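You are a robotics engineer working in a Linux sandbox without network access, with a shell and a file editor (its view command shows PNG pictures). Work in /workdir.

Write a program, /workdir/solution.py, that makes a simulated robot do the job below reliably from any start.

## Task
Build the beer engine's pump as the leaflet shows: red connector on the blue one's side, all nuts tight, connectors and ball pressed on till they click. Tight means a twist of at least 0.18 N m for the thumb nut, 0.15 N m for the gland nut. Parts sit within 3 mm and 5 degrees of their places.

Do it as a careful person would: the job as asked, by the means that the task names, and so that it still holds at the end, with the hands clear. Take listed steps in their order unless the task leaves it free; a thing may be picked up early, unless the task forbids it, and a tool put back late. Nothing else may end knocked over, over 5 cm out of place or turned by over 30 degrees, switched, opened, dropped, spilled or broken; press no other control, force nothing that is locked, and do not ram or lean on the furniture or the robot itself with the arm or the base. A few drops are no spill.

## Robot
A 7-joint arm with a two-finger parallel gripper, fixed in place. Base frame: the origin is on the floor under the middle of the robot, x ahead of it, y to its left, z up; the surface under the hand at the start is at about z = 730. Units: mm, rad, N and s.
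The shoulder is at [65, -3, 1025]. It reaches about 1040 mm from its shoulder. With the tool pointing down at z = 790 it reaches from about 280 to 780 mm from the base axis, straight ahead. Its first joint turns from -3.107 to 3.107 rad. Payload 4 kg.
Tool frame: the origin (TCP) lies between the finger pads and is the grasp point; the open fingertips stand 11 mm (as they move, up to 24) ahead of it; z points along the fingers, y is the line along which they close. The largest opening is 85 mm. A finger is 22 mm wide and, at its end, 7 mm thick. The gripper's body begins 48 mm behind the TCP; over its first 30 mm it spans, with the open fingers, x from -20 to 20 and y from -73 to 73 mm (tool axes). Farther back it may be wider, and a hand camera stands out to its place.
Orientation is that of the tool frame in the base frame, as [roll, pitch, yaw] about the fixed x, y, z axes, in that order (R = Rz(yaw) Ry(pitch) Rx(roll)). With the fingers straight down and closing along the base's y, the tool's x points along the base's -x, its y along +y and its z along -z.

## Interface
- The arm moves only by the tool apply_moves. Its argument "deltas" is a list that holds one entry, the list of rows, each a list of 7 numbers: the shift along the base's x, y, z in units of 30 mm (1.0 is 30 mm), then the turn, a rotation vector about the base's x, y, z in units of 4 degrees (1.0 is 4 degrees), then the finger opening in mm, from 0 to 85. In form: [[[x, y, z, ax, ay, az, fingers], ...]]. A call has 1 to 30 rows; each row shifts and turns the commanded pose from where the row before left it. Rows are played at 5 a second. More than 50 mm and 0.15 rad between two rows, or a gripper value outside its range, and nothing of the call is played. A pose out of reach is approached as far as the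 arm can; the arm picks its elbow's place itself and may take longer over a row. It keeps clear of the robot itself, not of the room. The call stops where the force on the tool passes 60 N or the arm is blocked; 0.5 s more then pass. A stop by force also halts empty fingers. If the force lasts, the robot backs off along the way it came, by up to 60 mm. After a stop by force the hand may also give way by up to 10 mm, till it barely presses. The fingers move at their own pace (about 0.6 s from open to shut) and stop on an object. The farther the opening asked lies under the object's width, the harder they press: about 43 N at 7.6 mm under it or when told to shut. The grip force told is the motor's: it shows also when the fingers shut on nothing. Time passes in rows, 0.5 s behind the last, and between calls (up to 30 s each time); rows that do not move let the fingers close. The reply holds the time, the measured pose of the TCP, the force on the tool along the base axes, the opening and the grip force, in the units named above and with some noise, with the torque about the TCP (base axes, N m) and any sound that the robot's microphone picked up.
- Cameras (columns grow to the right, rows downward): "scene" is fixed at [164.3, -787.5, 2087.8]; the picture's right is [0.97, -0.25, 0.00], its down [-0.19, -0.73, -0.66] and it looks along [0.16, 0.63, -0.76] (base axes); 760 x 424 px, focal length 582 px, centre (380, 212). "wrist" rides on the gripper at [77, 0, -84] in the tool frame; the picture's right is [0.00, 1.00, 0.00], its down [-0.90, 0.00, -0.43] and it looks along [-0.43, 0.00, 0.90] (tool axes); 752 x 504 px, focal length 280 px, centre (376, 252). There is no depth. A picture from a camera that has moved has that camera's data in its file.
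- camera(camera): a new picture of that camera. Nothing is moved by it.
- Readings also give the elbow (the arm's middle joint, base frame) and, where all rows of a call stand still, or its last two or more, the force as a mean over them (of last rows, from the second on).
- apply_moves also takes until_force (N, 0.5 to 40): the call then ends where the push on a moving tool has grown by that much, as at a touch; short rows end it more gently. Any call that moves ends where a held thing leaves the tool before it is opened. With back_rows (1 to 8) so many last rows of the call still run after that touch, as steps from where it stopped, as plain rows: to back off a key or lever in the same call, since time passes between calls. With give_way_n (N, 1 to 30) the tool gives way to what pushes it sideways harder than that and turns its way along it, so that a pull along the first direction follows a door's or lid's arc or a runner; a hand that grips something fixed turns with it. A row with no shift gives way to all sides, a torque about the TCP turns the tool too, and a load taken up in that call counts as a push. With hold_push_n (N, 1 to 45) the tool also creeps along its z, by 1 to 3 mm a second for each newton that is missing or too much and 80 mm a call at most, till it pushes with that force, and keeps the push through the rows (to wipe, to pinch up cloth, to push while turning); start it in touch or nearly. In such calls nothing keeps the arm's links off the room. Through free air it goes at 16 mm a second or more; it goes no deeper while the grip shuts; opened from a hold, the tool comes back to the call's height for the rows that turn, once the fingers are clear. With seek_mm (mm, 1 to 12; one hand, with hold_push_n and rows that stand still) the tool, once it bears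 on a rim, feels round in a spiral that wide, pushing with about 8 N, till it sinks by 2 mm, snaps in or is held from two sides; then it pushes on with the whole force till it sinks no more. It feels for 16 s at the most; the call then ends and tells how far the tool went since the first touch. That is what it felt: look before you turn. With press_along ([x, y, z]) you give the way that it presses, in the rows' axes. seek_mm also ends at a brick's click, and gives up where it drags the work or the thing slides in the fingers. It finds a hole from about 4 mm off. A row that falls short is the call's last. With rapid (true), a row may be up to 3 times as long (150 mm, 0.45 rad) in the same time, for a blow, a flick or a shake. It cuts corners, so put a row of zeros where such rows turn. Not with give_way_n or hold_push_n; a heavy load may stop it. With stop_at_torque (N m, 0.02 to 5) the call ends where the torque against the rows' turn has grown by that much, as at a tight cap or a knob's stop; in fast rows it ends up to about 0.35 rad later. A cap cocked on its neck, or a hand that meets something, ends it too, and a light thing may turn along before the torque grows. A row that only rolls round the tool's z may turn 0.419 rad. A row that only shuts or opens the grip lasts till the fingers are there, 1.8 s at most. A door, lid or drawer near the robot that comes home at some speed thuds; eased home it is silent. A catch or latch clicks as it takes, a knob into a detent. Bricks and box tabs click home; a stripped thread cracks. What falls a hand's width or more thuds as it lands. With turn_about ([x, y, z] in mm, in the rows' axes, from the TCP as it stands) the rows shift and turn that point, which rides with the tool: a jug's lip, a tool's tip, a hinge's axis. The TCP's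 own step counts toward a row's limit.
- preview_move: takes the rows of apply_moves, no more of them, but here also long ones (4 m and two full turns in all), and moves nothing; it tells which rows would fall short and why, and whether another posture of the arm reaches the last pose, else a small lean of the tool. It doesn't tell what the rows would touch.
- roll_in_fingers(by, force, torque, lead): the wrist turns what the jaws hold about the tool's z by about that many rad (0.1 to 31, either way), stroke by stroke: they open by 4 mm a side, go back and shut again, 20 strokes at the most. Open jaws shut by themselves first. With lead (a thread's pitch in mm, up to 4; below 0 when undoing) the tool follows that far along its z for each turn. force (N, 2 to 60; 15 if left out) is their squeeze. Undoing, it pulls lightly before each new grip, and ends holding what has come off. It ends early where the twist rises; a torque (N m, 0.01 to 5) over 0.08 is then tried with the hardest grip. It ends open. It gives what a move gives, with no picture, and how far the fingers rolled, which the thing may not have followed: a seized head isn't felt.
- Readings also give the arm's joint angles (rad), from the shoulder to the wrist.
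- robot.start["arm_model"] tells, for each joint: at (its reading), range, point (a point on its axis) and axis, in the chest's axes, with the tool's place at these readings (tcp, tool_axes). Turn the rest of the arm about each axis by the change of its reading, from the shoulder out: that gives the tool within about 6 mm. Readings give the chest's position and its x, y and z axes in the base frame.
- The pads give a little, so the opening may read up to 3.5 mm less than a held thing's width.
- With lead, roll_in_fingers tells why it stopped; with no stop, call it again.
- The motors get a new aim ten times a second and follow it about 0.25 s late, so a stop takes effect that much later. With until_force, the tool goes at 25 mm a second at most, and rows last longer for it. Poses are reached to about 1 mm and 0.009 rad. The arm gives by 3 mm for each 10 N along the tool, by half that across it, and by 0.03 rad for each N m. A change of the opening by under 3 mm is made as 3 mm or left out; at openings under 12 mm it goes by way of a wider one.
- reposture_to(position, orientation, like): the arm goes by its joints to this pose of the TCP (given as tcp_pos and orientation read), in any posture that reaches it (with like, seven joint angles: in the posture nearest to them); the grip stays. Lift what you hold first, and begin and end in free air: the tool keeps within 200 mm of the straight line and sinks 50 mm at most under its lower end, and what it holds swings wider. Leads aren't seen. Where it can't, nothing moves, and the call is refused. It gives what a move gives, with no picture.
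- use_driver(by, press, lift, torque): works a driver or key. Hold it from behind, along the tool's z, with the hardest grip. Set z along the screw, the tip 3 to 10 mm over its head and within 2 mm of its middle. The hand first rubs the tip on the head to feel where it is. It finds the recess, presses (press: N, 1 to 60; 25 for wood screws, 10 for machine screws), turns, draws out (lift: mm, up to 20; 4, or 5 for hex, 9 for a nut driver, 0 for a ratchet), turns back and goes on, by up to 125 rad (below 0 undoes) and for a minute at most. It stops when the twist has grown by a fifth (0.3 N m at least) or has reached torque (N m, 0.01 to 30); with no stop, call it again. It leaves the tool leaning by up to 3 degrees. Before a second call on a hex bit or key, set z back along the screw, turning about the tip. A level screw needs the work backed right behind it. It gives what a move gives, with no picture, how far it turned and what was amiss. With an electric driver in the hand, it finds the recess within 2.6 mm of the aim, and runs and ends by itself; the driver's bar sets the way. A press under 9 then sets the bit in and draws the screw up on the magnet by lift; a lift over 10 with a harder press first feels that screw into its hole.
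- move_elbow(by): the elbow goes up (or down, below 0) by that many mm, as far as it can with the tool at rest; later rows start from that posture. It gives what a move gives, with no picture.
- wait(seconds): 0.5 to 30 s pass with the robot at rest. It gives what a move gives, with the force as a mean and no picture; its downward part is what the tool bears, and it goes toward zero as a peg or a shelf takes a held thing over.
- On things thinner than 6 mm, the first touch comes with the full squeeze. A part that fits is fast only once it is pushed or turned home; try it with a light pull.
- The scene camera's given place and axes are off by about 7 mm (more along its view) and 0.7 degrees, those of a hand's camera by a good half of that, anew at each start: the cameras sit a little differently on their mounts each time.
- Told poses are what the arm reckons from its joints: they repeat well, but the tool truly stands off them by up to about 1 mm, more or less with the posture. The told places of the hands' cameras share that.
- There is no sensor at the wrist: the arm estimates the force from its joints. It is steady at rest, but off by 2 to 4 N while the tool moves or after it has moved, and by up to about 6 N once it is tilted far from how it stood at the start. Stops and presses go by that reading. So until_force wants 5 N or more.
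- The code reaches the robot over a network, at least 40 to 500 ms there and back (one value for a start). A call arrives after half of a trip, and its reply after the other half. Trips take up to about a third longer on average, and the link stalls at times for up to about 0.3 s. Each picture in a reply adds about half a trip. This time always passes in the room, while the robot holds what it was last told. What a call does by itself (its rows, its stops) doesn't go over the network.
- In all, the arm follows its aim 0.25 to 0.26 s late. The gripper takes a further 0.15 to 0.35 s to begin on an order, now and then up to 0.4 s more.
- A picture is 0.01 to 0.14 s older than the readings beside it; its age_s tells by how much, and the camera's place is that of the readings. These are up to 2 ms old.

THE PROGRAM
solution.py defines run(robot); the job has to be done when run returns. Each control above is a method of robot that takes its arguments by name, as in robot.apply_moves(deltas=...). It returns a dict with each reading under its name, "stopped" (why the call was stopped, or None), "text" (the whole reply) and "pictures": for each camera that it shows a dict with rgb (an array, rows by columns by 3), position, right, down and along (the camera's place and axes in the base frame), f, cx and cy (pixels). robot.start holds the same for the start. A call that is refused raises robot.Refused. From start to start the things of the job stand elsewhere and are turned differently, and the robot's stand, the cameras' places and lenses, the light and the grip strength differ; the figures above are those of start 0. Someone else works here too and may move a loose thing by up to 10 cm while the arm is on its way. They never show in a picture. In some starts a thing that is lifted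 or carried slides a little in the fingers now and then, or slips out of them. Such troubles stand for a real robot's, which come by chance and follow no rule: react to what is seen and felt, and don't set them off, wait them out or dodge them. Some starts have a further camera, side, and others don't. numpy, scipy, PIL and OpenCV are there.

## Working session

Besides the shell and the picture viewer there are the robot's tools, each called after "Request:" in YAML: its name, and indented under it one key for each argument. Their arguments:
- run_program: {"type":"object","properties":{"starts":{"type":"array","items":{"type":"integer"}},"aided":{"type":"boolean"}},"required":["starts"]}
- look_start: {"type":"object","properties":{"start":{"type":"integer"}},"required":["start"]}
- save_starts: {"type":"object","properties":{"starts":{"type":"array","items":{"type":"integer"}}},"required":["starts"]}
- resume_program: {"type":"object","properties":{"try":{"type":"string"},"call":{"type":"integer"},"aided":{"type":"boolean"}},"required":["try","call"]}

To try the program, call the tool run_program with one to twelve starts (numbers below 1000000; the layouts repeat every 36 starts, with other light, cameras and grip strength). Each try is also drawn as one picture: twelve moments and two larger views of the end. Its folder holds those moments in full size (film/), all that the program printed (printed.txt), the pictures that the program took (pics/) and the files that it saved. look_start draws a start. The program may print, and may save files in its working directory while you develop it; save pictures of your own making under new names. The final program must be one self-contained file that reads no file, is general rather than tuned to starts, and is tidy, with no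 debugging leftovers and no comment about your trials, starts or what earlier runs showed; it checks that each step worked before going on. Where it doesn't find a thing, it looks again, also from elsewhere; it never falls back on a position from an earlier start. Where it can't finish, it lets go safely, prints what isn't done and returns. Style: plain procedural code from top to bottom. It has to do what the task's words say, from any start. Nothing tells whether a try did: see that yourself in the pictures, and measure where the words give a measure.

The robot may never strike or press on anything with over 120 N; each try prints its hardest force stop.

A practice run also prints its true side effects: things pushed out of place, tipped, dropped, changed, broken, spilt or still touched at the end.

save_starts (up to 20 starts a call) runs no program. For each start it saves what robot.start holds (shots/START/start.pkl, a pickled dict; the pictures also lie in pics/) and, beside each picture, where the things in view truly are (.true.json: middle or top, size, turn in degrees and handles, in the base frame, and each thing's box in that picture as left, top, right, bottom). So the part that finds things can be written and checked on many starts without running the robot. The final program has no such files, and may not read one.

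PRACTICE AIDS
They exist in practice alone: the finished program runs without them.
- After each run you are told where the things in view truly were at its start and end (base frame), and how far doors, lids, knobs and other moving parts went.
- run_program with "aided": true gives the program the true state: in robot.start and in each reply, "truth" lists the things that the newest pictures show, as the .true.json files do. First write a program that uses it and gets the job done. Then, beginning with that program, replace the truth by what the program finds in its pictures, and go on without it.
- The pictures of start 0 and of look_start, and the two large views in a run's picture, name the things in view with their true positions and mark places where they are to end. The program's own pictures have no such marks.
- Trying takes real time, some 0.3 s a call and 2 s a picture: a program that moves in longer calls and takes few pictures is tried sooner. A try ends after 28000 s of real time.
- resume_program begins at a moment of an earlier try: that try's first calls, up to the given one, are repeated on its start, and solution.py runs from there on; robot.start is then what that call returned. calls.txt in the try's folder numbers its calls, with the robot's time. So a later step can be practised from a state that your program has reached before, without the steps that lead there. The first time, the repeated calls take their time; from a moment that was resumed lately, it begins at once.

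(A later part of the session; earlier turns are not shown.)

```bash
cd /workdir; cat src/[a-f]_*.py > solution.py; cat src/a_motion.py src/b_shapes.py
```

```text
"""Builds the beer engine's pump in the order of the leaflet."""
import cv2
import numpy as np
from scipy.optimize import least_squares
from scipy.spatial.transform import Rotation

# Lengths are in mm and angles in rad. Heights named "z" are in the base frame,
# all other heights count from the table top or from a part's own bottom.
TABLE = 730.0
UP = np.array([0.0, 0.0, 1.0])
SHOULDER = np.array([60.0, 0.0, 1024.75])
UPPER_ARM, FOREARM, HAND = 420.8, 314.3, 309.5
FULL_STRETCH = 726.0
IN_REACH = ((450, 170), 800)   # the middle and half the side of a square round all that the arm can reach

arm = {}      # the robot, its last reply, its measured and its commanded pose
things = {}   # the pose of each loose part
pump = {}     # where the pump stands and what is fitted to it
fallen = {}   # where the hand was when a part fell
room = {}     # the bench's colour and outline, the leaflet and the carton


class Trouble(Exception):
    """A step did not come out as it should."""


# ---------------------------------------------------------------- geometry

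def wrap(a):
    return (a + np.pi) % (2 * np.pi) - np.pi


def heading(a):
    return np.array([np.cos(a), np.sin(a), 0.0])


def turn(vector):
    return Rotation.from_rotvec(vector).as_matrix()


def about_z(a):
    c, s = np.cos(a), np.sin(a)
    return np.array([[c, -s, 0], [s, c, 0], [0, 0, 1.0]])


def bearing(p):
    return np.arctan2(p[1] - SHOULDER[1], p[0] - SHOULDER[0])


def distance_out(p):
    return np.hypot(p[0] - SHOULDER[0], p[1] - SHOULDER[1])


def polar(a, r, z):
    return np.array([SHOULDER[0] + r * np.cos(a), SHOULDER[1] + r * np.sin(a), z])


def hand_axes(yaw, lean=0.0):
    """Fingers down, camera toward yaw; a lean above 0 points the fingers that way too."""
    c, s = np.cos(lean), np.sin(lean)
    return about_z(yaw) @ np.array([[c, 0, s], [0, -1.0, 0], [s, 0, -c]])


def yaw_of(R):
    return np.arctan2(R[0, 1], -R[1, 1])


def joints_for(p, R):
    """The joint angles of a pose with the elbow up, and how far the wrist is from the shoulder."""
    w = np.asarray(p) - R[:, 2] * HAND - SHOULDER
    d = np.linalg.norm(w)
    elbow = np.arccos(np.clip((d * d - UPPER_ARM ** 2 - FOREARM ** 2) / (2 * UPPER_ARM * FOREARM), -1, 1))
    first = np.arctan2(w[1], w[0])
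    second = np.arctan2(np.hypot(w[0], w[1]), w[2]) - np.arctan2(
        FOREARM * np.sin(elbow), UPPER_ARM + FOREARM * np.cos(elbow))
    M = (about_z(first) @ turn([0, second + elbow, 0])).T @ R @ np.diag([-1.0, -1, 1])
    fifth, seventh = -np.arctan2(M[1, 2], M[0, 2]), -np.arctan2(M[2, 1], -M[2, 0])
    sixth = np.arccos(np.clip(M[2, 2], -1, 1))
    if abs(fifth) > np.pi / 2:
        fifth, sixth, seventh = wrap(fifth + np.pi), -sixth, wrap(seventh + np.pi)
    return np.array([first, second, 0, elbow, fifth, sixth, seventh]), d


def reachable(p, R):
    q, d = joints_for(p, R)
    wrist = np.asarray(p) - R[:, 2] * HAND
    return 265 < d < FULL_STRETCH and distance_out(wrist) > 120 and all(abs(q[4:]) < [1.3, 1.98, 2.85])


def finger_reach(opening):
    """How far the fingertips stand ahead of the TCP."""
    return np.sqrt(57.5 ** 2 - (opening / 2 - 5.7) ** 2) - 33.2


# ---------------------------------------------------------------- keeping the hand clear

def hand_points(opening):
    """Points on the skin of the hand, in the tool frame."""
    key = ("hand", round(opening))
    if key not in arm:
        t, h = finger_reach(opening), opening / 2
        boxes = [(-20, 20, -45, 45, -106, -48, 6), (-38, 38, -40, 40, -300, -103, 13),
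                 (-56, -29, -19, 19, -122, -83, 7), (37, 101, -18, 18, -130, -83, 7),
                 (0, 79, -47, 47, -168, -141, 10)]
        for x, y0, y1, z0, z1, gap in ((11, h, h + 7.5, t - 38, t, 4), (8, h, h + 14, t - 40, t - 3, 4),
                                       (20, min(h, 12), h + 34, t - 62, t - 38, 5),
                                       (8, 20, max(h + 34, 64) + 2, -96, t - 55, 6)):
            boxes += [(-x, x, y0, y1, z0, z1, gap), (-x, x, -y1, -y0, z0, z1, gap)]
        skin = []
        for box in boxes:
            low, high = np.array(box[0:6:2], float), np.array(box[1:6:2], float)
            axes = [np.linspace(a, b, int((b - a) / box[6]) + 2) for a, b in zip(low, high)]
            grid = np.stack(np.meshgrid(*axes), -1).reshape(-1, 3)
            skin.append(grid[((grid == low) | (grid == high))[:, :2].any(1) | (grid[:, 2] == high[2])])
        arm[key] = np.vstack(skin).astype(np.float32)
    return arm[key]


def column(p, top, radius=0.0, half=(0.0, 0.0), yaw=0.0):
    """An obstacle that fills everything from the table up to the height top."""
    return [p[0], p[1], TABLE + top, radius, half[0], half[1], yaw]


def beside(points, one):
    """How far points lie outside a column, seen from above."""
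    x, y, _, radius, hx, hy, yaw = one
    dx, dy, c, s = points[:, 0] - x, points[:, 1] - y, np.cos(yaw), np.sin(yaw)
    return np.hypot(np.maximum(abs(dx * c + dy * s) - hx, 0), np.maximum(abs(dy * c - dx * s) - hy, 0)) - radius


def columns_near(points, columns, margin):
    """The columns that may come within a margin of these points, seen from above."""
    (x0, y0, _), (x1, y1, _) = points.min(0) - margin, points.max(0) + margin
    spans = [one[3] + np.hypot(one[4], one[5]) for one in columns]
    return [one for one, span in zip(columns, spans) if x0 - span < one[0] < x1 + span and y0 - span < one[1] < y1 + span]


def gap_to(points, columns, least=40.0):
    """The least distance between points and columns, up to least."""
    for one in columns_near(points, columns, least):
        near = points[points[:, 2] < one[2] + least]
        if len(near):
            side, over = beside(near, one), near[:, 2] - one[2]
            least = min(least, float((np.hypot(np.maximum(side, 0), np.maximum(over, 0))
                                      + np.minimum(np.maximum(side, over), 0)).min()))
    return least


def hand_gap(p, R, opening, columns):
    """How clear the hand is at this pose and on its way straight down to it."""
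    skin = hand_points(opening)
    points = skin @ R.T + p
    return min(gap_to(points, columns), points[skin[:, 2] < -20, 2].min() - TABLE)


# ---------------------------------------------------------------- moving

def note(reply, follow=False):
    """Keeps a reply; after a stop the commanded pose is the measured one again."""
    arm["reply"] = reply
    arm["clicked"] |= "snap" in reply["text"]
    arm["p"] = np.array(reply["tcp_pos"], float)
    arm["R"] = Rotation.from_euler("xyz", reply["orientation"]).as_matrix()
    arm["width"] = reply["gripper_width"]
    arm["force"] = np.array(reply["wrist_force"], float)
    if follow or reply.get("stopped"):
        arm["aim p"], arm["aim R"] = arm["p"], arm["R"]
    return reply


def nearest_of(poses):
    """Which of these poses the tool is nearest to."""
    return int(np.argmin([np.linalg.norm(p - arm["p"]) + 200 * np.linalg.norm(R - arm["R"]) for p, R in poses]))


def play(poses, grip=None, **options):
    """Sends the tool through these poses, one row each."""
    if grip is not None:
        arm["grip"] = float(grip)
    while poses:
        batch, poses, rows = poses[:30], poses[30:], []
        for p, R in batch:
            spin = Rotation.from_matrix(R @ arm["aim R"].T).as_rotvec()
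            rows.append([float(v) for v in (*(p - arm["aim p"]) / 30, *np.degrees(spin) / 4, arm["grip"])])
            arm["aim p"], arm["aim R"] = p, R
        stop = note(arm["robot"].apply_moves(deltas=[rows], **options), "hold_push_n" in options)["stopped"]
        if stop and "left the tool" in stop and arm["held"]:
            check_hold(look())
            if "hold_push_n" not in options:
                done = nearest_of(batch)
                poses = between(arm["p"], arm["R"], *batch[done]) + batch[done + 1:] + poses
        elif stop:
            return stop
    return None


def between(p0, R0, p1, R1, step=40.0, swing=0.13):
    spin = Rotation.from_matrix(R1 @ R0.T).as_rotvec()
    n = int(max(np.linalg.norm(p1 - p0) / step, np.linalg.norm(spin) / swing)) + 1
    return [(p0 + (p1 - p0) * i / n, turn(spin * i / n) @ R0) for i in range(1, n + 1)]


def move(p, R=None, grip=None, step=40.0, **options):
    """A straight move."""
    R = arm["aim R"] if R is None else R
    return play(between(arm["aim p"], arm["aim R"], np.asarray(p, float), R, step), grip, **options)


def shift(by, step=20.0, **options):
    return move(arm["aim p"] + by, step=step, **options)


def set_grip(opening):
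    return play([(arm["aim p"], arm["aim R"])], opening)


def pause(seconds=0.5):
    return note(arm["robot"].wait(seconds=seconds))


def settle(p, R, point=np.zeros(3), within=0.5):
    """Trims the command till this point of the tool truly reads where the pose would put it."""
    for _ in range(3):
        miss = p + R @ point - arm["p"] - arm["R"] @ point
        twist = Rotation.from_matrix(R @ arm["R"].T).as_rotvec()
        if np.linalg.norm(miss * [1, 1, 0.4]) < within and np.linalg.norm(twist) < 0.009:
            break
        if np.linalg.norm(miss) > 6:
            raise Trouble("the hand did not reach its place")
        play([(arm["aim p"] + 0.7 * (p - arm["p"]), turn(0.7 * twist) @ arm["aim R"])])


def change_posture(p, R):
    """Goes by the joints to a pose high over the table, elbow up."""
    try:
        note(arm["robot"].reposture_to(position=[float(v) for v in p], like=[float(v) for v in joints_for(p, R)[0]],
                                       orientation=[float(v) for v in Rotation.from_matrix(R).as_euler("xyz")]), True)
    except arm["robot"].Refused:
        return False
    arm["aim p"], arm["aim R"] = np.array(p, float), R
    return np.linalg.norm(arm["p"] - p) < 5


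def drawn_in(p, R, z):
    """The point at height z over p, or nearer to the robot where that is out of reach."""
    q = np.array([p[0], p[1], z])
    wrist = q - R[:, 2] * HAND - SHOULDER
    over = np.hypot(wrist[0], wrist[1]) - np.sqrt(max((FULL_STRETCH - 0.1) ** 2 - wrist[2] ** 2, 1))
    return q - max(over, 0) * heading(np.arctan2(wrist[1], wrist[0]))


def swing_path(p0, R0, p1, R1):
    """Poses along an arc round the robot; the hand turns the way that its last joint allows."""
    q0, q1 = joints_for(arm["p"], arm["R"])[0], joints_for(p1, R1)[0]
    last = arm["reply"]["joint angles"]
    roll = last[6] + last[4] * np.cos(last[5])
    roll += wrap(q0[6] + q0[4] * np.cos(q0[5]) - roll)
    guess = q1[0] + q1[6] + q1[4] * np.cos(q1[5]) - q0[0] - roll
    total = guess + wrap(yaw_of(R1) - yaw_of(R0) - guess)
    rest = Rotation.from_matrix((about_z(total) @ R0).T @ R1).as_rotvec()
    a0, a1, r0, r1 = bearing(p0), bearing(p1), distance_out(p0), distance_out(p1)
    length = np.linalg.norm([(a1 - a0) * max(r0, r1), r1 - r0, p1[2] - p0[2]])
    n = int(max(length / (26 if arm["held"] else 40), (abs(total) + np.linalg.norm(rest)) / 0.135)) + 1
    path = []
    for s in np.cumsum([0.5] + [1.0] * (n - 1) + [0.5]) / n:
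        R = about_z(total * s) @ R0 @ turn(rest * s)
        p = polar(a0 + (a1 - a0) * s, r0 + (r1 - r0) * s, p0[2] + (p1[2] - p0[2]) * s)
        path.append((drawn_in(p, R, p[2]), R))
    return path


def upright_path(p, R, z0, z1):
    """Poses straight over p from one height to another, as far as the arm reaches."""
    return [(drawn_in(p, R, z), R) for z in np.linspace(z0, z1, int(abs(z1 - z0) / 28) + 2)[1:]]


def rise(by):
    play(upright_path(arm["aim p"], arm["aim R"], arm["aim p"][2], arm["aim p"][2] + by))


def clear_height(p, R, skin, columns, floor):
    """The lowest z over p at which these points of the tool clear the floor and the columns, and the wrist the shoulder."""
    points, wrist = skin @ R.T + p * [1, 1, 0], p - R[:, 2] * HAND
    heights = [floor - points[:, 2].min()]
    heights += [one[2] + 18 - points[beside(points, one) < 18, 2].min(initial=np.inf) for one in columns_near(points, columns, 18)]
    if distance_out(wrist) < 268:
        heights.append(SHOULDER[2] + np.sqrt(268 ** 2 - distance_out(wrist) ** 2) + R[2, 2] * HAND)
    return max(heights)


def route(p0, R0, p1, R1, skin):
    """Poses from over one pose to over another, clear of everything. A load stays low, so that it cannot fall far."""
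    path, columns, floor = [(p0, R0)] + swing_path(p0, R0, p1, R1), obstacles(), TABLE + 10
    if np.linalg.norm((p1 - p0)[:2]) > 120:
        columns, floor = columns + stray_columns(), TABLE + 45
    heights, index = np.array([p[2] for p, _ in path]), np.arange(len(path))
    if arm["held"]:
        heights[1:-1] = TABLE
    slopes = np.maximum(abs(index - index[:, None]) - 1, 0) * (90 if arm["held"] else 25)
    for _ in range(3):
        needed = [clear_height(drawn_in(p, R, z), R, skin, columns, floor) for (p, R), z in zip(path, heights)]
        heights = np.maximum(heights, (needed - slopes).max(1))
    return [(drawn_in(p, R, z), R) for (p, R), z in zip(path, heights)]


def twisted():
    """Whether the arm has wandered into a posture in which it soon meets the end of a joint."""
    q = arm["reply"]["joint angles"]
    return abs(q[2]) > 1.7 or abs(q[4]) > 2.0


def untwist(z, goals):
    """Rises to z and goes by the joints to a plain posture, if possible over one of the goals."""
    rise(max(z - arm["aim p"][2], 1))
    arm["aim p"], arm["aim R"] = arm["p"], arm["R"]
    a = np.clip(bearing(arm["p"]), -0.8, 1.6)
    plain = [(polar(b, r, z), hand_axes(b, lean)) for b in (a, a - 0.4, a + 0.4) for r, lean in ((450, 0.3), (600, 0.7), (720, 1.1))]
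    for p, R in goals + plain:
        if arm["p"][2] < z - 90 or change_posture(drawn_in(p, R, z), R):
            break


def travel(p, R, grip=None):
    """Up, across and down to the pose."""
    skin = hand_points(min(max(arm["width"], arm["grip"] if grip is None else grip), 85))[::3]
    skin, trail = np.vstack([skin, load_points()]), []
    for attempt in range(4):
        if attempt > 1 or twisted() and (attempt or not arm["held"]):
            for pose in trail[:-7:-1]:
                move(*pose)
            untwist(TABLE + 330 + skin[:, 2].max(), [(p, R)] * (attempt == 3))
            trail = []
        p0, R0 = arm["aim p"], arm["aim R"]
        (start, _), *path = route(p0, R0, p, R, skin)
        end = path[-1][0]
        poses = upright_path(p0, R0, p0[2], start[2]) if start[2] > p0[2] + 0.1 else []
        for pose in path:
            poses += between(*(poses[-1] if poses else (p0, R0)), *pose, 49, 0.148)
        if play(poses, grip) and np.linalg.norm(arm["force"]) > 25:
            raise Trouble("the arm met something on its way")
        if np.linalg.norm(arm["p"] - end) < 3.5 and np.linalg.norm(arm["R"] - R) < 0.03:
            break
        trail += poses[:nearest_of(poses)]
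        arm["aim p"], arm["aim R"] = arm["p"], arm["R"]
    else:
        arm["failed poses"].append((p, R))
        raise Trouble("the arm did not get to a pose")
    sag = SHOULDER[2] + UPPER_ARM * np.cos(joints_for(end, R)[0][1]) - arm["reply"]["elbow"][2]
    if sag > 25:
        note(arm["robot"].move_elbow(by=float(min(sag, 400))))
    if end[2] > p[2] + 0.1 and play(upright_path(p, R, end[2], p[2])):
        raise Trouble("the hand was stopped on its way down")

# ---------------------------------------------------------------- the shapes of the parts
# A shape is a list of pieces in the part's own frame: z along its axis, 0 at its bottom.

def rod(radius, low, high, x=0.0, y=0.0):
    return ("rod", radius, low, high, x, y)


def slab(x0, x1, y0, y1, low, high):
    return ("slab", x0, x1, y0, y1, low, high)


def rim(radius, height, x=0.0, y=0.0, facing=1):
    """A circle on a face that looks up (or down), such as the mouth of a hole."""
    return ("rim", radius, height, x, y, facing)


def globe(radius, height):
    return ("globe", radius, height)


STUDS = [(40, 40), (-40, 40), (-40, -40), (40, -40)]
INLET, OUTLET = (0, -76.5), (0, -39.5)
NIPPLE = rod(4.6, 20.2, 30.5, *OUTLET)
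CONNECTOR = [rod(9.3, 0, 29.5), rod(6.4, 29.5, 39.6), rim(5.5, 0, facing=-1)]
SHAPES = {
    "base": [slab(-74.1, 74.1, -94.3, 59, 0, 6.6), slab(-51.7, 51.7, -51.7, 51.7, 6.6, 24.6),
             slab(-15.6, 15.6, -92, -51.7, 6.6, 24.6), rod(4.6, 24.6, 36, *INLET), rod(20.2, 24.6, 38.4), rim(9.1, 38.4)]
            + [rod(5.7, 24.6, 132.1, *s) for s in STUDS] + [rod(2.5, 132.1, 154.8, *s) for s in STUDS],
    "foot valve": [rod(7.9, 1.5, 25.5), rim(6.4, 0, facing=-1)],
    "bottom seal": [rod(28.9, 0, 7.2), rim(22.2, 7.2)],
    "barrel": [("glass", 25.0, 0, 94.8, 0, 0), rim(22, 94.8)],
    "piston": [rod(21.4, 0, 20.6), rod(5, 20.6, 146.3), rod(3.5, 146.3, 157.5)],
    "flap valve": [rod(17.4, 0, 1.5), rod(10.8, 1.5, 10.6), rim(5.7, 10.6), rim(5.7, 0, facing=-1)],
    "top seal": [rod(29.5, 0, 8.9), rim(22.9, 8.9), rim(26, 0, facing=-1)],
    "top block": [slab(-52.1, 52.1, -52.1, 52.1, 7.7, 20.2), rod(11.9, 20.2, 33.9), rim(5.6, 33.9), NIPPLE,
                  rod(18.6, 0, 7.7), rim(5.5, 0, facing=-1), rim(7.8, 0, facing=-1)]
                 + [rim(3.7, 20.2, *s) for s in STUDS] + [rim(3.7, 7.7, *s, -1) for s in STUDS],
    "thumb nut": [rod(12.5, 5, 14.8), rod(7, 0, 5), rim(3.3, 14.8), rim(3.3, 0, facing=-1)],
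    "gland seal": [rod(9.8, 0, 8.4), rim(5.5, 8.4)],
    "gland nut": [rod(16.7, 0, 20.2), rim(5.6, 20.2), rim(12.6, 0, facing=-1)],
    "ball": [rod(7.4, 0, 13.6), globe(10.4, 22.5)],
    "blue connector": CONNECTOR,
    "red connector": CONNECTOR,
}

# Colours against the bench top, as logarithms: red over green, blue over green and brightness,
# then how much each of the three varies.
WHITE = (0.09, 0, 0.6, 0.06, 0.09, 0.22)
COLOURS = {
    "bench": (0, 0, 0, 0.04, 0.045, 0.4), "carton": (0.45, -0.33, 0, 0.13, 0.13, 0.5),
    "paper": (0.11, -0.02, 0.45, 0.05, 0.07, 0.3), "base": WHITE, "piston": WHITE, "top block": WHITE,
    "foot valve": (0.22, -1.1, 0.1, 0.12, 0.3, 0.5), "bottom seal": (0.09, 0.01, -0.7, 0.06, 0.06, 0.3),
    "barrel": (-0.085, 0.025, 0, 0.035, 0.045, 0.45), "flap valve": (-0.56, 0.22, 0, 0.2, 0.1, 0.5),
    "top seal": (-0.46, -0.42, -0.15, 0.16, 0.14, 0.5), "thumb nut": (0.26, -0.52, -0.1, 0.12, 0.26, 1.0),
    "gland seal": (0.58, -0.5, -0.1, 0.14, 0.2, 0.5), "gland nut": (0.09, 0.04, -0.55, 0.04, 0.05, 0.45),
    "ball": (0.1, -0.01, -0.15, 0.04, 0.05, 0.5), "blue connector": (-0.18, 0.68, -0.15, 0.17, 0.22, 0.5),
    "red connector": (0.88, -0.05, -0.3, 0.35, 0.14, 0.55),
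}
# The ring on which a part shows its colour: inner and outer radius, height.
FACES = {
    "base": (12, 48, 24), "foot valve": (0, 6, 22), "bottom seal": (24, 27, 7), "barrel": (0, 20, 10),
    "piston": (7, 19, 20), "flap valve": (7, 15, 6), "top seal": (24.5, 28, 9), "top block": (15, 48, 20),
    "thumb nut": (5, 11, 14), "gland seal": (6.5, 9, 8), "gland nut": (7, 15, 20), "ball": (0, 7, 20),
    "blue connector": (0, 7, 16), "red connector": (0, 7, 16),
}
# The parts that click home. They come lying on their sides; all others come standing.
CLICKING = ("ball", "blue connector", "red connector")
# How a part lies on its side: the tilt of its axis, the height of its middle,
# and where on the axis that middle and the place to grip it are.
LYING = {
    "ball": (1.45, 9.6, 16.5, 22.5), "blue connector": (1.57, 9.3, 14.8, 21), "red connector": (1.57, 9.3, 14.8, 21),
    "foot valve": (1.57, 7.9, 13, 18), "barrel": (1.57, 25, 47, 65), "piston": (1.7, 22.6, 10, 60),
    "thumb nut": (1.57, 12.5, 10, 10), "gland seal": (1.57, 9.8, 4.2, 4.2), "gland nut": (1.57, 16.7, 10, 12),
}
# The parts that may fall on their heads: the width that the jaws then read on them, and how deep the fingers can go.
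OVERTURNING = {"flap valve": (30, 10.6), "top block": (41.5, 7.7), "thumb nut": (25.5, 14.8), "gland nut": (34.5, 20.2)}
# How a standing part is taken: the fingertips' height over its bottom, the opening before, the width that
# the jaws read on it, and the opening that lets it go on the pump.
GRIPS = {
    "base": (28, 58, 41, 58), "foot valve": (18, 32, 16, 25), "bottom seal": (3, 14, 32, 20),
    "barrel": (65, 70, 50.5, 63), "piston": (122, 34, 10, 27), "flap valve": (4.5, 36, 17, 29),
    "top seal": (5.6, 14, 32, 16), "top block": (24, 44, 24, 37), "thumb nut": (7.5, 44, 25.5, 37),
    "gland seal": (2, 36, 16, 29), "gland nut": (9, 52, 34.5, 45), "ball": (15, 38, 20.5, 31),
    "blue connector": (18, 38, 18.5, 31), "red connector": (18, 38, 18.5, 31),
}
# The rubber parts, and how far under that width the jaws are told to go. On all others they are told to shut.
SOFT = {"bottom seal": 0, "top seal": 0, "flap valve": 1, "gland seal": 1}
# The big rubber rings stay round on fingers that are spread inside them.
RINGS = ("bottom seal", "top seal")


def kind_of(name):
    return name.rstrip(" 1234")


def height_of(kind):
    return max(size[-1] + size[0] if what == "globe" else size[5] if what == "slab" else size[2]
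               for what, *size in SHAPES[kind] if what != "rim")


def stance(R):
    """How a part with these axes rests."""
    return "standing" if R[2, 2] > 0.7 else "overturned" if R[2, 2] < -0.7 else "lying"
```

```bash
cd /workdir; cat src/c_vision.py; cat dev/overlay.py; cat dev/vt.py; cat dev/t41.py; cat dev/tr.py; ls runs | tail -30
```

```text
# ---------------------------------------------------------------- pictures

def aim_camera(view, trim):
    """Sets a view's camera: the place that was told, trimmed by a shift and a turn."""
    view["eye"] = view["told eye"] + view["told axes"] @ trim[:3]
    view["axes"] = view["told axes"] @ turn(trim[3:] / 300)
    return view


def make_view(picture, p, R, opening):
    rgb = picture["rgb"].astype(np.float32)
    light = np.log(cv2.GaussianBlur(rgb, (0, 0), 0.8) + 15)
    gx, gy = cv2.Sobel(light, -1, 1, 0, scale=1 / 8), cv2.Sobel(light, -1, 0, 1, scale=1 / 8)
    grain = np.dstack([(gx * gx - gy * gy).sum(2), (2 * gx * gy).sum(2)])
    power = np.linalg.norm(grain, axis=2)
    floor = 8 * np.median(power[:280]) + 1e-4
    u, _, vt = np.linalg.svd(np.c_[picture["right"], picture["down"], picture["along"]])
    view = {"rgb": cv2.GaussianBlur(rgb, (0, 0), 0.6), "grain": grain / (power + floor)[..., None],
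            "floor": np.sqrt(floor), "told eye": np.array(picture["position"], float), "told axes": u @ vt,
            "f": picture["f"], "centre": np.array([picture["cx"] - 0.5, picture["cy"] - 0.5]),
            "clear": np.zeros(rgb.shape[:2], np.uint8)}
    aim_camera(view, arm["trim"])
    view["clear"][6:-6, 6:-6] = 1
    t, h = finger_reach(opening), opening / 2
    for x, y0, y1, z0, z1 in ((12.5, h - 1, h + 9, t - 38, t + 1.5), (12.5, h + 2, h + 17, t - 40, t - 4),
                              (22, h + 1, h + 30, t - 55, t - 33), (22, 5, h + 42, -80, t - 46), (22, 0, 45, -80, -46)):
        for side in (1, -1):
            corners = np.array([[a, side * b, c] for a in (x, -x) for b in (y0, y1) for c in (z0, z1)])
            cv2.fillConvexPoly(view["clear"], cv2.convexHull(project(view, corners @ R.T + p).astype(np.int32)), 0)
    return view


def look():
    reply = arm["robot"].camera(camera="wrist")
    arm["clicked"] |= "snap" in reply["text"]
    return make_view(reply["pictures"]["wrist"], arm["p"], arm["R"], arm["width"])


def project(view, points):
    local = (points - view["eye"]) @ view["axes"]
    return view["centre"] + view["f"] * local[..., :2] / np.maximum(local[..., 2:], 0.01)


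def read(image, pixels):
    """The image's values at these pixels."""
    flat = np.clip(pixels.reshape(-1, 2), -9999, 9999).astype(np.float32)
    padded = np.pad(flat, ((0, -len(flat) % 1024 or 1024), (0, 0))).reshape(-1, 1024, 2)
    values = cv2.remap(image, padded, None, cv2.INTER_LINEAR, borderMode=cv2.BORDER_REPLICATE)
    return values.reshape(-1, *image.shape[2:])[:len(flat)].reshape(*pixels.shape[:-1], *image.shape[2:])


def light_at(view, pixels):
    return np.log(read(view["rgb"], pixels) + 15)


def hidden(points, eye, shape, slack=0.25):
    """Which points a shape hides from the eye, all in its frame. Glass hides only other things (slack below 0)."""
    ray = eye - points
    ray[abs(ray) < 1e-6] = 1e-6
    out = np.zeros(len(points), bool)
    for what, *size in shape:
        if what == "slab":
            a, b = (np.array(size[0::2]) + slack - points) / ray, (np.array(size[1::2]) - slack - points) / ray
            enter, leave = np.minimum(a, b).max(1), np.maximum(a, b).min(1)
        elif what == "glass" and slack < 0:
            mouth = points[:, :2] + ray[:, :2] * ((size[2] - points[:, 2]) / ray[:, 2])[:, None]
            through = (np.linalg.norm(mouth, axis=1) < size[0] - 4) & (np.linalg.norm(points[:, :2], axis=1) < size[0] - 3)
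            out |= hidden(points, eye, [("rod", *size)], 0.25) & ~through
            continue
        elif what in ("rod", "globe"):
            n, middle = (2, size[3:]) if what == "rod" else (3, (0, 0, size[1]))
            offset, d = points[:, :n] - middle, ray[:, :n]
            nearest = -(offset * d).sum(1) / (d * d).sum(1)
            spare = (size[0] - slack) ** 2 - ((offset + nearest[:, None] * d) ** 2).sum(1)
            half = np.sqrt(np.maximum(spare, 0) / (d * d).sum(1))
            enter, leave = nearest - half, nearest + half
            if what == "rod":
                a, b = (size[1] + slack - points[:, 2]) / ray[:, 2], (size[2] - slack - points[:, 2]) / ray[:, 2]
                enter, leave = np.maximum(enter, np.minimum(a, b)), np.minimum(leave, np.maximum(a, b))
        else:
            continue
        out |= np.maximum(enter, 0) < np.minimum(leave, 1)
    return out


def in_sight(view, points, screens=()):
    """Which points lie in the picture, not under the fingers' outline and not behind the screens (placed shapes)."""
    keep = read(view["clear"], project(view, points)) > 0
    for shape, p, R in screens:
        keep &= ~hidden((points - p) @ R, (view["eye"] - p) @ R, shape, -1.0)
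    return keep


def outline(shape, eye, gap):
    """Points about gap apart on the edges of a shape that the eye can see, and the edges' directions."""
    points, along = [], []

    def circle(middle, radius, axes=np.eye(3)):
        a = np.linspace(0, 2 * np.pi, max(8, int(2 * np.pi * radius / gap)), endpoint=False)
        points.append(middle + radius * np.c_[np.cos(a), np.sin(a), 0 * a] @ axes)
        along.append(np.c_[-np.sin(a), np.cos(a), 0 * a] @ axes)

    def line(a, b):
        n = int(np.linalg.norm(b - a) / gap)
        points.append(a + (b - a) * (np.arange(n)[:, None] + 0.5) / max(n, 1))
        along.append(np.tile((b - a) / np.linalg.norm(b - a), (n, 1)))

    for what, *size in shape:
        if what == "slab":
            corners = np.array([[x, y, z] for x in size[0:2] for y in size[2:4] for z in size[4:6]], float)
            for i in range(8):
                for bit in (1, 2, 4):
                    if not i & bit:
                        line(corners[i], corners[i | bit])
        elif what == "rim":
            if (eye[2] - size[1]) * size[4] > 0.2 * np.linalg.norm(eye - [*size[2:4], size[1]]):
                circle(np.array([*size[2:4], size[1]]), size[0])
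        elif what == "globe":
            middle = np.array([0, 0, size[1]])
            share = (size[0] / np.linalg.norm(eye - middle)) ** 2
            circle(middle + (eye - middle) * share, size[0] * np.sqrt(1 - share), np.linalg.svd([eye - middle])[2][[1, 2, 0]])
        else:
            radius, low, high, x, y = size
            circle(np.array([x, y, low]), radius)
            circle(np.array([x, y, high]), radius)
            away = np.hypot(eye[0] - x, eye[1] - y)
            for side in (1, -1) if away > radius + 0.1 * abs(eye[2] - high) else ():
                edge = [x, y, 0] + radius * heading(np.arctan2(eye[1] - y, eye[0] - x) + side * np.arccos(radius / away))
                line(edge + UP * low, edge + UP * high)
    points, along = np.vstack(points), np.vstack(along)
    ray = (eye - points) / np.linalg.norm(eye - points, axis=1, keepdims=True)
    keep = ~hidden(points, eye, shape) & (abs((ray * along).sum(1)) < 0.97)
    return points[keep], along[keep]


def edges_in(view, shape, p, R, screens=(), gap=2.5):
    """The edge points of a placed shape that show in a view, and the edges' directions."""
    points, along = outline(shape, (view["eye"] - p) @ R, gap * np.linalg.norm(view["eye"] - p) / view["f"])
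    keep = in_sight(view, points @ R.T + p, screens)
    return points[keep], along[keep]


def across(view, points, along):
    """The pixels of edge points, and the unit vectors across the edges there."""
    pixels = project(view, points)
    step = project(view, points + 0.1 * along) - pixels
    return pixels, step[..., ::-1] * [1, -1] / (np.linalg.norm(step, axis=-1, keepdims=True) + 1e-9)


def nearest_edges(view, pixels, normals, reach):
    """How far along each normal the picture's likeliest edge lies, and how plain it is (0 to 1)."""
    steps = np.arange(-2 * reach - 1.5, 2 * reach + 1.6, 0.5)
    lines = pixels[:, None] + steps[:, None] * normals[:, None]
    sideways = (normals[:, ::-1] * [1, -1])[:, None]
    colour = sum(read(view["rgb"], lines + s * sideways) for s in (-1.2, 0, 1.2)) / 3
    slope = np.linalg.norm(colour[:, 2:] - colour[:, :-2], axis=2)
    plain = slope / (colour[:, 1:-1].mean(2) + 15) / view["floor"]
    peak = (slope[:, 1:-1] >= slope[:, 2:]) & (slope[:, 1:-1] > slope[:, :-2])
    worth = peak * plain[:, 1:-1] / (plain[:, 1:-1] + 2) * np.exp(-0.5 * (steps[2:-2] / reach) ** 2)
    i, best = np.arange(len(pixels)), worth.argmax(1) + 1
    before, top, after = slope[i, best - 1], slope[i, best], slope[i, best + 1]
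    offset = steps[best + 1] + 0.25 * np.clip((after - before) / (2 * top - before - after + 1e-6), -1, 1)
    return offset, peak.any(1) * plain[i, best] ** 2 / (plain[i, best] ** 2 + 1)


def fit(shape, p, R, views, slack, screens=(), reaches=(4, 2, 1.2, 1), trim=False):
    """Moves a shape till its edges lie on those of the pictures.

    slack tells how far it may be off: along x, y, z (mm) and about them (rad); 0 holds it.
    With trim, the camera's mount is corrected as well.
    Gives the pose, and the share of the shape's edges that the pictures bear out."""
    slack = np.r_[slack, [8] * 3, [4] * 3] if trim else np.array(slack, float)
    free = np.flatnonzero(slack)
    x, share = np.zeros(len(free)), 0.0

    def placed(x):
        change = np.zeros(len(slack))
        change[free] = x * slack[free]
        for view in views if trim else ():
            aim_camera(view, arm["trim"] + change[6:])
        return p + change[:3], turn(change[3:6]) @ R, change[6:]

    def misses(x):
        q, Q, _ = placed(x)
        return np.concatenate([((project(view, points @ Q.T + q) - found) * normals).sum(1)
                               for view, points, normals, found, _ in matches])

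    for reach in reaches:
        q, Q, _ = placed(x)
        matches = []
        for view in views:
            points, along = edges_in(view, shape, q, Q, screens)
            if len(points) > 5:
                pixels, normals = across(view, points @ Q.T + q, along @ Q.T)
                offset, plain = nearest_edges(view, pixels, normals, reach)
                matches.append((view, points, normals, pixels + offset[:, None] * normals, plain))
        if not matches:
            return p, R, 0.0
        plain = np.concatenate([match[4] for match in matches])
        for _ in range(3):
            miss = misses(x)
            slopes = np.array([(misses(x + 1e-3 * e) - miss) / 1e-3 for e in np.eye(len(x))]).reshape(len(x), len(miss))
            weight = plain / (1 + (miss / (0.6 * reach)) ** 2) / (0.6 + reach) ** 2
            x = x - np.linalg.solve((slopes * weight) @ slopes.T + np.eye(len(x)), (slopes * weight) @ miss + x)
        share = float(np.mean(plain * np.exp(-0.5 * (misses(x) / 0.9) ** 2)))
    q, Q, change = placed(x)
    if trim:
        arm["trim"] = arm["trim"] + change
    return q, Q, share

# ================================================================ development log
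import sys, pickle, traceback, time, functools, re
np.set_printoptions(precision=2, suppress=True, linewidth=200)
DEV = dict(pics=[], calls=0, step='', truth=None, events=[])
def _stack():
    return '/'.join(f.name for f in traceback.extract_stack()[:-2] if f.name in globals() and f.name not in ('run', '_run', 'play', 'move', 'shift', 'note', 'do_step', 'put_on', 'take_to_fit', '_stack', 'persist') and not f.name.startswith('_'))
def _rel(p):
    return (p - pump['p']) @ pump['R'] if 'p' in pump else p
class _Spy:
    def __init__(s, r): s.r, s.Refused, s.start = r, r.Refused, r.start
    def __getattr__(s, n):
        def f(**k):
            DEV['calls'] += 1
            try: rep = getattr(s.r, n)(**k)
            except s.Refused as e:
                print('   REFUSED', n, e); raise
            if n == 'camera':
                DEV['truth'] = rep.get('truth')
                DEV['pics'].append(dict(tag=DEV['step'] + ':' + _stack(), call=DEV['calls'], p=arm['p'], R=arm['R'], w=arm['width'], held=arm['held'], hold=arm.get('hold'), trim=arm['trim'], pump=(pump.get('p'), pump.get('R'), dict(pump['fitted'])), things=dict(things), truth=rep.get('truth')))
                print('  %d pic %d %s' % (DEV['calls'], len(DEV['pics']), _stack()))
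            else:
                p = np.array(rep['tcp_pos']); R = Rotation.from_euler('xyz', rep['orientation']).as_matrix(); DEV['t'] = rep['time']
                extra = ' | '.join(l for l in rep['text'].split('\n') if re.search('heard|stopped|rolled|short|felt', l))
                print('  %d %.0fs %s %s %s' % (DEV['calls'], rep['time'], _stack(), '' if n == 'apply_moves' else n, ','.join('%s=%s' % x for x in k.items() if x[0] in ('until_force', 'hold_push_n'))),
                      ('part', _rel(p + R @ arm['hold'][0])) if arm['held'] else ('tcp', p), 'F', np.array(rep['wrist_force']), 'w', rep['gripper_width'], rep['grip_force'], 'q', np.array(rep['joint angles'])[[2, 4, 5, 6]], np.array(rep['joint angles'])[:2], extra)
                if 'left the tool' in extra or 'thud' in extra or 'crack' in extra: DEV['events'].append('%s@%d %s' % (DEV['step'], DEV['calls'], extra[:60]))
            return rep
        return f
def _trace(name, show):
    g = globals()[name]
    def _w(*a, **k):
        r = g(*a, **k); 
        try: print('    >', name, *show(a, r))
        except Exception as e: print('    >', name, 'LOGERR', e)
        return r
    globals()[name] = _w
_fit = fit
def fit(*a, **k):
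    r = _fit(*a, **k); DEV.setdefault('sh', []).append(round(r[2], 2)); del DEV['sh'][:-3]; return r
_trace('check_hold', lambda a, r: (arm['held'], (r[0] - held_pose()[0]) @ arm['R'], round(r[2], 2)))
_fs = follow_slide
def follow_slide(v):
    h = arm['hold']; _fs(v)
    if arm['hold'] is not h: print('    > followed', arm['hold'][0] - h[0], np.degrees(Rotation.from_matrix(arm['hold'][1] @ h[1].T).as_rotvec()))
_trace('confirm', lambda a, r: (a[0], r, things[a[0]][0], things[a[0]][1][:, 2], DEV['sh'][-1]))
_trace('refit_pump', lambda a, r: (r and round(r, 2), pump['p'], DEV['sh'][-1]))
_trace('sight', lambda a, r: (a[0], r, DEV['sh'][-1]))
_trace('seen_in_place', lambda a, r: (a[0], r, pump['fitted'][a[0]], DEV['sh'][-2:], round(DEV['paint'], 2), [(_rel(np.array(t['centre'])), t['tilt']) for t in DEV['truth'] or [] if np.linalg.norm((np.array(t['centre']) - on_pump(*pump['fitted'][a[0]]))[:2]) < 15 and a[0].split()[0][:4] in t['name'].replace('inlet', 'blue').replace('outlet', 'red ')]))
_paint = paint
def paint(*a):
    DEV['paint'] = _paint(*a); return DEV['paint']
_trace('search', lambda a, r: (a[0], r[0], r[1] is not None and r[1][:, 2], round(r[2], 2)))
_trace('survey', lambda a, r: (pump['p'], arm['trim'], len(things), len(room['columns'])))
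def _dump():
    pickle.dump(DEV['pics'], open('pics.pkl', 'wb'))
_do = do_step
def do_step(*s):
    DEV['step'] = s[0]; print('==', s[0], DEV['calls'])
    pickle.dump(({k: v for k, v in arm.items() if k not in ('robot', 'reply') and not isinstance(k, tuple)}, things, {k: v for k, v in pump.items() if k != 'views'}, dict(room, fallen=fallen)), open('state%d.pkl' % DEV['calls'], 'wb'))
    try: return _do(*s)
    finally: _dump()
def print(*a, _print=print, **k):
    e = sys.exc_info()[1]
    if e is not None and sys._getframe(1).f_code.co_name == 'persist':
        DEV['events'].append('%d %s' % (DEV['calls'], a[0]))
        if not isinstance(e, Trouble): traceback.print_exc(file=sys.stdout); DEV['events'].append('CRASH')
    _print(*a, **k)
_run = run
def run(robot):
    so = sys.stdout; sys.stdout = open('out.txt', 'w', buffering=1)
    try: _run(_Spy(robot))
    except Exception as e:
        traceback.print_exc(file=sys.stdout); DEV['events'].append('CRASH %s %r' % (DEV['step'], e))
    _dump(); sys.stdout = so
    print(len(pump['fitted']), 'fitted;', '; '.join(DEV['events'])[:500])
import sys,os,json,glob,pickle,time,re; sys.path.insert(0,'/workdir/dev')
import numpy as np,cv2
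from util import load,sheet
for f in sorted(glob.glob('/workdir/src/[a-f]_*.py')): exec(compile(open(f).read(),f,'exec'),globals())
np.set_printoptions(precision=2,suppress=True,linewidth=170)
arm['trim']=np.zeros(6); arm['failed poses']=[]
NAME={'pump base':'base','pump barrel':'barrel','rod ball':'ball','inlet connector':'blue connector','outlet connector':'red connector'}
def runlog(d):
    L=json.load(open(d+'/log.json'))['log']; f=[x for x in sorted(glob.glob(d+'/pics/*.png'),key=lambda x:int(os.path.basename(x).split('_')[0])) if not os.path.basename(x).startswith('000')]
    f=f[-len(L):]; return [dict(file=a,tag=l[0],cam=l[1],p=np.array(l[2]),R=Rotation.from_euler('xyz',l[3]).as_matrix(),w=l[4],truth=l[6] if len(l)>6 else None) for a,l in zip(f,L)]
def V(e): return make_view(load(e['file']),e['p'],e['R'],e['w'])
def truepose(t):
    n=NAME.get(t['name'],t['name']); y=np.radians(t['yaw']); c=np.array(t['centre'])
    if n=='base': return np.array([*c[:2],730])+about_z(y)@[0,18.5,0],about_z(y)
    if t['tilt']>60:
        R=about_z(y)@turn([np.radians(t['tilt']),0,0]); return c-R[:,2]*t['size'][2]/2,R
    return np.array([*c[:2],(t['foot_top_z'][0]+t['foot_top_z'][1]-t['size'][2])/2]),about_z(y)
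def alltruth(L):
    T={}
    for e in L:
        for t in e['truth'] or []: T.setdefault((NAME.get(t['name'],t['name']),tuple(t['centre']) if t['name']=='thumb nut' else 0),t)
    return [(k[0],t) for k,t in T.items()]
def draw(view,items,S=4,pad=10,size=None,tag='',gamma=.75):
    P=[];
    for shape,p,R in items:
        pts,_=edges_in(view,shape,p,R,gap=2.5); P.append(project(view,pts@R.T+p))
    A=np.vstack(P)
    if len(A)==0: A=np.array([[376,252.]])
    lo=np.maximum(A.min(0)-pad,0).astype(int); hi=np.minimum(A.max(0)+pad,[752,504]).astype(int)
    if size: S=size/(hi-lo).max()
    im=(255*(view['rgb'][lo[1]:hi[1],lo[0]:hi[0]]/255)**gamma).clip(0,255).astype(np.uint8); im=cv2.resize(im,None,fx=S,fy=S,interpolation=cv2.INTER_CUBIC)
    for u in (A-lo+.5)*S-.5: cv2.circle(im,(int(u[0]*16),int(u[1]*16)),8,(255,0,255),-1,cv2.LINE_AA,4)
    cv2.putText(im,tag,(2,11),0,.4,(255,255,0)); return im
def plog(run):
    d='/workdir/runs/'+run; L=pickle.load(open(d+'/pics.pkl','rb'))
    f=[x for x in sorted(glob.glob(d+'/pics/*.png'),key=lambda x:int(os.path.basename(x).split('_')[0])) if not os.path.basename(x).startswith('000')]
    for e,a in zip(L,f): e['file']=a
    return [None]+L
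def VV(e): arm['trim']=e['trim']; return V(e)
def state(run,call=10**9):
    fs=sorted((int(re.findall(r'state(\d+)',f)[0]),f) for f in glob.glob('/workdir/runs/'+run+'/state*.pkl')); f=[x for x in fs if x[0]<=call] or fs[:1]
    a,t,p,r=pickle.load(open(f[-1][1],'rb')); arm.update(a); things.clear(); things.update(t); pump.clear(); pump.update(p); room.update(r)
def restore(e):
    arm.update(p=e['p'],R=e['R'],width=e['w'],held=e['held'],hold=e['hold'],trim=e['trim']); pump['p'],pump['R'],pump['fitted']=e['pump'][0],e['pump'][1],dict(e['pump'][2]); things.clear(); things.update(e['things'])
from vt import *
ims=[]
run='029_start1012'; L=plog(run); state(run,600); n='blue connector'
for i in (128,131,132):
    e=L[i]; restore(e); v=VV(e); ims.append(draw(v,[(SHAPES[n],*held_pose())],size=380,pad=50,tag=str(i)))
for i in (133,134):
    e=L[i]; restore(e); v=VV(e); ims.append(draw(v,[(SHAPES[n],on_pump(*INLET,26),pump['R'])],size=380,pad=60,tag=str(i)))
run='029_start1019'; L=plog(run); state(run,600); n='red connector'
for i in (130,131,132,133,135,136):
    e=L[i]; restore(e); v=VV(e); ims.append(draw(v,[(SHAPES[n],*(L[i+1]['things'][n]))],size=380,pad=20,tag=str(i)))
for i in (137,140,141):
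    e=L[i]; restore(e); v=VV(e); ims.append(draw(v,[(SHAPES[n],*held_pose())],size=380,pad=50,tag=str(i)))
sheet(ims,5)
import sys,re,pickle,numpy as np
run,name,a,b=sys.argv[1],sys.argv[2],int(sys.argv[3]),int(sys.argv[4])
L=[None]+pickle.load(open('/workdir/runs/'+run+'/pics.pkl','rb')); n=0; last=None
for l in open('/workdir/runs/'+run+'/out.txt'):
    m=re.match(r'  (\d+) ',l)
    if m: n=int(m[1])
    if not a<=n<=b: continue
    p=re.match(r'  \d+ pic (\d+) (\S+)',l)
    if p:
        t=[(t['centre'],t['tilt'],t['yaw']) for t in L[int(p[1])]['truth'] or [] if t['name']==name]
        if t!=last and t: print('   pic',p[1],t)
        last=t or last
    elif not m or 'set_grip' in l or 'stopped' in l or 'heard' in l:
        if 'confirm' in l and 'True' in l and len(sys.argv)<6: continue
        print(re.sub(r' q \[.*?\] \[.*?\]','',l.rstrip()).replace('array','').replace('_fetch/','').replace('fetch/','').replace('take_standing','ts')[:170])
028_start199
028_start207
028_start900
028_start901
028_start910
028_start915
029_start1008
029_start1009
029_start1010
029_start1011
029_start1012
029_start1013
029_start1014
029_start1015
029_start1016
029_start1017
029_start1018
029_start1019
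030_start2000
030_start2001
030_start2002
030_start2003
030_start2004
030_start2005
030_start2006
030_start2007
030_start2008
030_start2009
030_start2010
030_start2011
```

```bash
cd /workdir; grep -n "==\|: it\|: the\|DROP\|drop" runs/030_start2000/out.txt | head -80; cat dev/x7.py
```

```text
56:== piston 37
77:piston: it slipped out of the fingers
96:== piston 69
117:== barrel 85
137:barrel: it slipped out of the fingers
188:barrel: it is not to be found
238:barrel: it is not to be found
239:== gland seal 191
265:gland seal: it slipped out of the fingers
283:== gland seal 225
304:gland seal: it slipped out of the fingers
323:== gland seal 257
346:== top seal 275
368:top seal: it does not show on the fingers
375:== top seal 298
397:top seal: it does not show on the fingers
404:== top seal 320
423:top seal: it does not show on the fingers
424:== ball 333
547:ball: it could not be gripped
555:== ball 432
576:  449 786s take_standing/stand_up/set_down  until_force=8 ('part', array([447.09, 100.88,  21.61])) F [-1.4 -0.2 -0.5] w 20.7 32.0 q [-0.28  0.3   0.84  2.61] [-0.32  0.91] stopped in row 2: the force on the tool changed by as much as was asked; the commanded pose now lies on the row's line, as far along as the tool got
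624:ball: it slipped out of the fingers
684:ball: it is not to be found
import os
_N = int(re.findall(r'start(\d+)', os.getcwd())[0]); _rng = np.random.default_rng(_N)
class _Dropper:
    def __init__(s, r): s.r, s.Refused, s.start = r, r.Refused, r.start
    def __getattr__(s, n): return getattr(s.r, n)
    def apply_moves(s, deltas, **k):
        rows = deltas[0]
        if DEV.get('drop') and 'bring/travel' in _stack() and len(rows) > 5:
            DEV['drop'] = False; j = int(_rng.integers(0, min(9, len(rows) - 5))); kd = kind_of(arm['held']); w = rows[0][6]
            rows = [r[:6] + [w if i < j else 0.0 if kd in RINGS else min(arm['width'] + 9, 85.0)] for i, r in enumerate(rows[:j + 5])]
            s.r.apply_moves(deltas=[rows]); rep = s.r.apply_moves(deltas=[[[0, 0, 0, 0, 0, 0, w]]])
            return dict(rep, stopped='the held thing left the tool')
        return s.r.apply_moves(deltas=deltas, **k)
def _run(robot):
    robot = _Dropper(robot)
    arm.update({"robot": robot, "held": None, "grip": 85.0, "clicked": False, "trim": np.zeros(6), "failed poses": []}); pump.update({"fitted": {}}); room.update({"columns": [], "kept free": []})
    note(robot.start, True); survey(); DEV['step'] = 'x'; draw_base_nearer()
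    pickle.dump(({k: v for k, v in arm.items() if k not in ('robot', 'reply') and not isinstance(k, tuple)}, things, {k: v for k, v in pump.items() if k != 'views'}, room), open('state0.pkl', 'wb'))
    S = {s[0]: s for s in STEPS}; out = []
    def fetch(name, *place):
        DEV['step'] = name; print('==', name, DEV['calls']); take_to_fit(name, *place)
        if DEV['drop']: bring(name, *place)
        set_down(as_held)
    names = [s[0] for s in STEPS[:7]] if _N % 2 else ['piston', 'barrel'] + list(_rng.permutation(['top block', 'gland seal', 'gland nut', 'ball', 'red connector', 'thumb nut 1', 'top seal']))
    for name in map(str, names):
        if DEV['t'] > 620: break
        DEV['drop'] = name != 'foot valve' or _N % 4 == 1; t0 = DEV['t']; DEV['events'].clear()
        ok = persist(name, do_step if _N % 2 else fetch, *S[name]); _dump()
        ev = [e for e in DEV['events'] if 'thud' not in e and 'left the' not in e and 'slipped' not in e and 'show on the' not in e]
        out.append('%s %s %.0fs %s' % (name[:8], 'ok' if ok else 'FAIL', DEV['t'] - t0, ev[:2] or ''))
        if not ok:
            if _N % 2: break
            fallen.pop(name, None)
    DEV['events'][:] = out
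```

```bash
cd /workdir; grep -n "==\|: it\|: the\|DROP\|drop\|search" runs/030_start2003/out.txt | head -80
```

```text
23:    > search base [502.95 388.47 730.  ] [0. 0. 1.] 0.71
39:    > search foot valve [280.58 337.48 730.  ] [0. 0. 1.] 0.88
40:    > search bottom seal [287.37 672.69 730.  ] [0. 0. 1.] 0.9
41:    > search piston [196.62 623.66 730.  ] [0. 0. 1.] 0.83
42:    > search flap valve [432.1  568.89 730.  ] [0. 0. 1.] 0.85
43:    > search top seal [345.41 539.13 730.  ] [0. 0. 1.] 0.89
44:    > search top block [385.58 258.77 730.  ] [0. 0. 1.] 0.82
45:    > search thumb nut 1 [507.17 156.9  730.  ] [0. 0. 1.] 0.82
46:    > search thumb nut 2 [677.09   5.39 730.  ] [0. 0. 1.] 0.88
47:    > search thumb nut 3 [650.46 301.94 730.  ] [0. 0. 1.] 0.89
48:    > search thumb nut 4 [705.49 -63.1  730.  ] [0. 0. 1.] 0.88
49:    > search gland seal [487.38 231.33 730.  ] [0. 0. 1.] 0.93
50:    > search gland nut [606.17 143.76 730.  ] [0. 0. 1.] 0.77
51:    > search blue connector [738.36 212.02 739.31] [0.82 0.58 0.  ] 0.76
52:    > search red connector [585.27  40.29 739.29] [ 0.84 -0.54  0.  ] 0.77
53:    > search barrel [242.56 449.68 730.  ] [0. 0. 1.] 0.68
54:    > search ball [536.11 118.64 737.61] [ 0.62 -0.77  0.12] 0.69
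56:== foot valve 37
88:  60 97s feel_in/lower  until_force=7 ('part', array([ 0.04, -0.31, 26.  ])) F [-0.6  1.2  0.3] w 15.6 28.3 q [ 0.23 -0.23  1.    0.13] [0.84 0.92] stopped in row 7: the force on the tool changed by as much as was asked; the commanded pose now lies on the row's line, as far along as the tool got
97:== bottom seal 66
117:bottom seal: it does not show on the fingers
125:== bottom seal 88
128:    > search bottom seal [280.12 623.69 730.  ] [0. 0. 1.] 0.18
137:    > search bottom seal [322.68 633.81 730.  ] [0. 0. 1.] 0.26
147:    > search bottom seal [337.51 635.15 730.  ] [0. 0. 1.] 0.85
155:    > search bottom seal [337.38 634.74 730.  ] [0. 0. 1.] 0.71
190:  139 212s feel_in/lower  until_force=6 ('part', array([ 0.35,  0.03, 37.1 ])) F [ 1.8 -0.6  1.6] w 33.2 0.1 q [-0.04  0.04  0.97 -0.06] [0.7  0.92] stopped in row 7: the force on the tool changed by as much as was asked; the commanded pose now lies on the row's line, as far along as the tool got
199:== barrel 145
219:barrel: it slipped out of the fingers
230:    > search barrel [258.64 452.56 730.  ] [0. 0. 1.] 0.69
238:    > search barrel [258.02 451.96 730.  ] [0. 0. 1.] 0.54
239:== barrel 177
282:== piston 208
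304:piston: it slipped out of the fingers
315:    > search piston [544.7  403.05 754.6 ] [0. 0. 1.] 0.44
322:    > search piston [537.   463.97 760.49] [-0.75 -0.65 -0.13] 0.47
323:== piston 241
326:    > search flap valve [454.75 645.32 730.  ] [0. 0. 1.] 0.91
376:    > search top seal [337.08 533.64 730.  ] [0. 0. 1.] 0.76
383:  288 428s take_standing/stand_up/take_anyhow/take/travel   ('tcp', array([333.9, 526.2, 810. ])) F [1.2 0.1 0.1] w 11.2 0.2 q [-0.2   0.19  1.05 -0.16] [0.99 0.92] stopped in row 1: the held thing left the tool; the commanded pose is now the measured one
392:  295 440s take_standing/stand_up/take_anyhow/take  until_force=12 ('tcp', array([341.1, 538. , 795.9])) F [2.2 0.  3.3] w 13.6 0.1 q [-0.02  0.02  0.99 -0.05] [1.08 0.94] stopped in row 2: the force on the tool changed by as much as was asked; the commanded pose now lies on the row's line, as far along as the tool got
399:  301 447s take_standing/stand_up/take_anyhow/take/travel   ('tcp', array([334.9, 523.3, 808.2])) F [ 0.3  1.2 -0.6] w 14.5 0.0 q [-0.03  0.03  1.03 -0.07] [1.07 0.9 ] stopped in row 1: the held thing left the tool; the commanded pose is now the measured one
408:  308 460s take_standing/stand_up/take_anyhow/take  until_force=12 ('tcp', array([338. , 537.6, 795. ])) F [-1.1  1.4  2.9] w 18.9 0.0 q [-0.02  0.02  0.98 -0.06] [1.08 0.93] stopped in row 2: the force on the tool changed by as much as was asked; the commanded pose now lies on the row's line, as far along as the tool got
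415:  314 466s take_standing/stand_up/take_anyhow/take/travel   ('tcp', array([330.2, 523. , 808.8])) F [-0.6  0.9  2. ] w 14.8 0.0 q [-0.03  0.03  1.03 -0.07] [1.08 0.9 ] stopped in row 1: the held thing left the tool; the commanded pose is now the measured one
422:    > search top seal [329.77 522.97 730.  ] [0. 0. 1.] 0.84
426:    > search top seal [326.49 519.75 730.  ] [0. 0. 1.] 0.74
433:  327 484s take_standing/stand_up/take_anyhow/take/travel   ('tcp', array([324. , 515.4, 811.2])) F [0.5 0.5 0.5] w 22.4 0.0 q [ 0.    0.    0.98 -0.05] [1.1  0.87] stopped in row 1: the held thing left the tool; the commanded pose is now the measured one
440:    > search top seal [323.38 514.09 730.  ] [0. 0. 1.] 0.84
442:piston: it could not be gripped
444:== piston 334
445:piston: the hand cannot get at it
```

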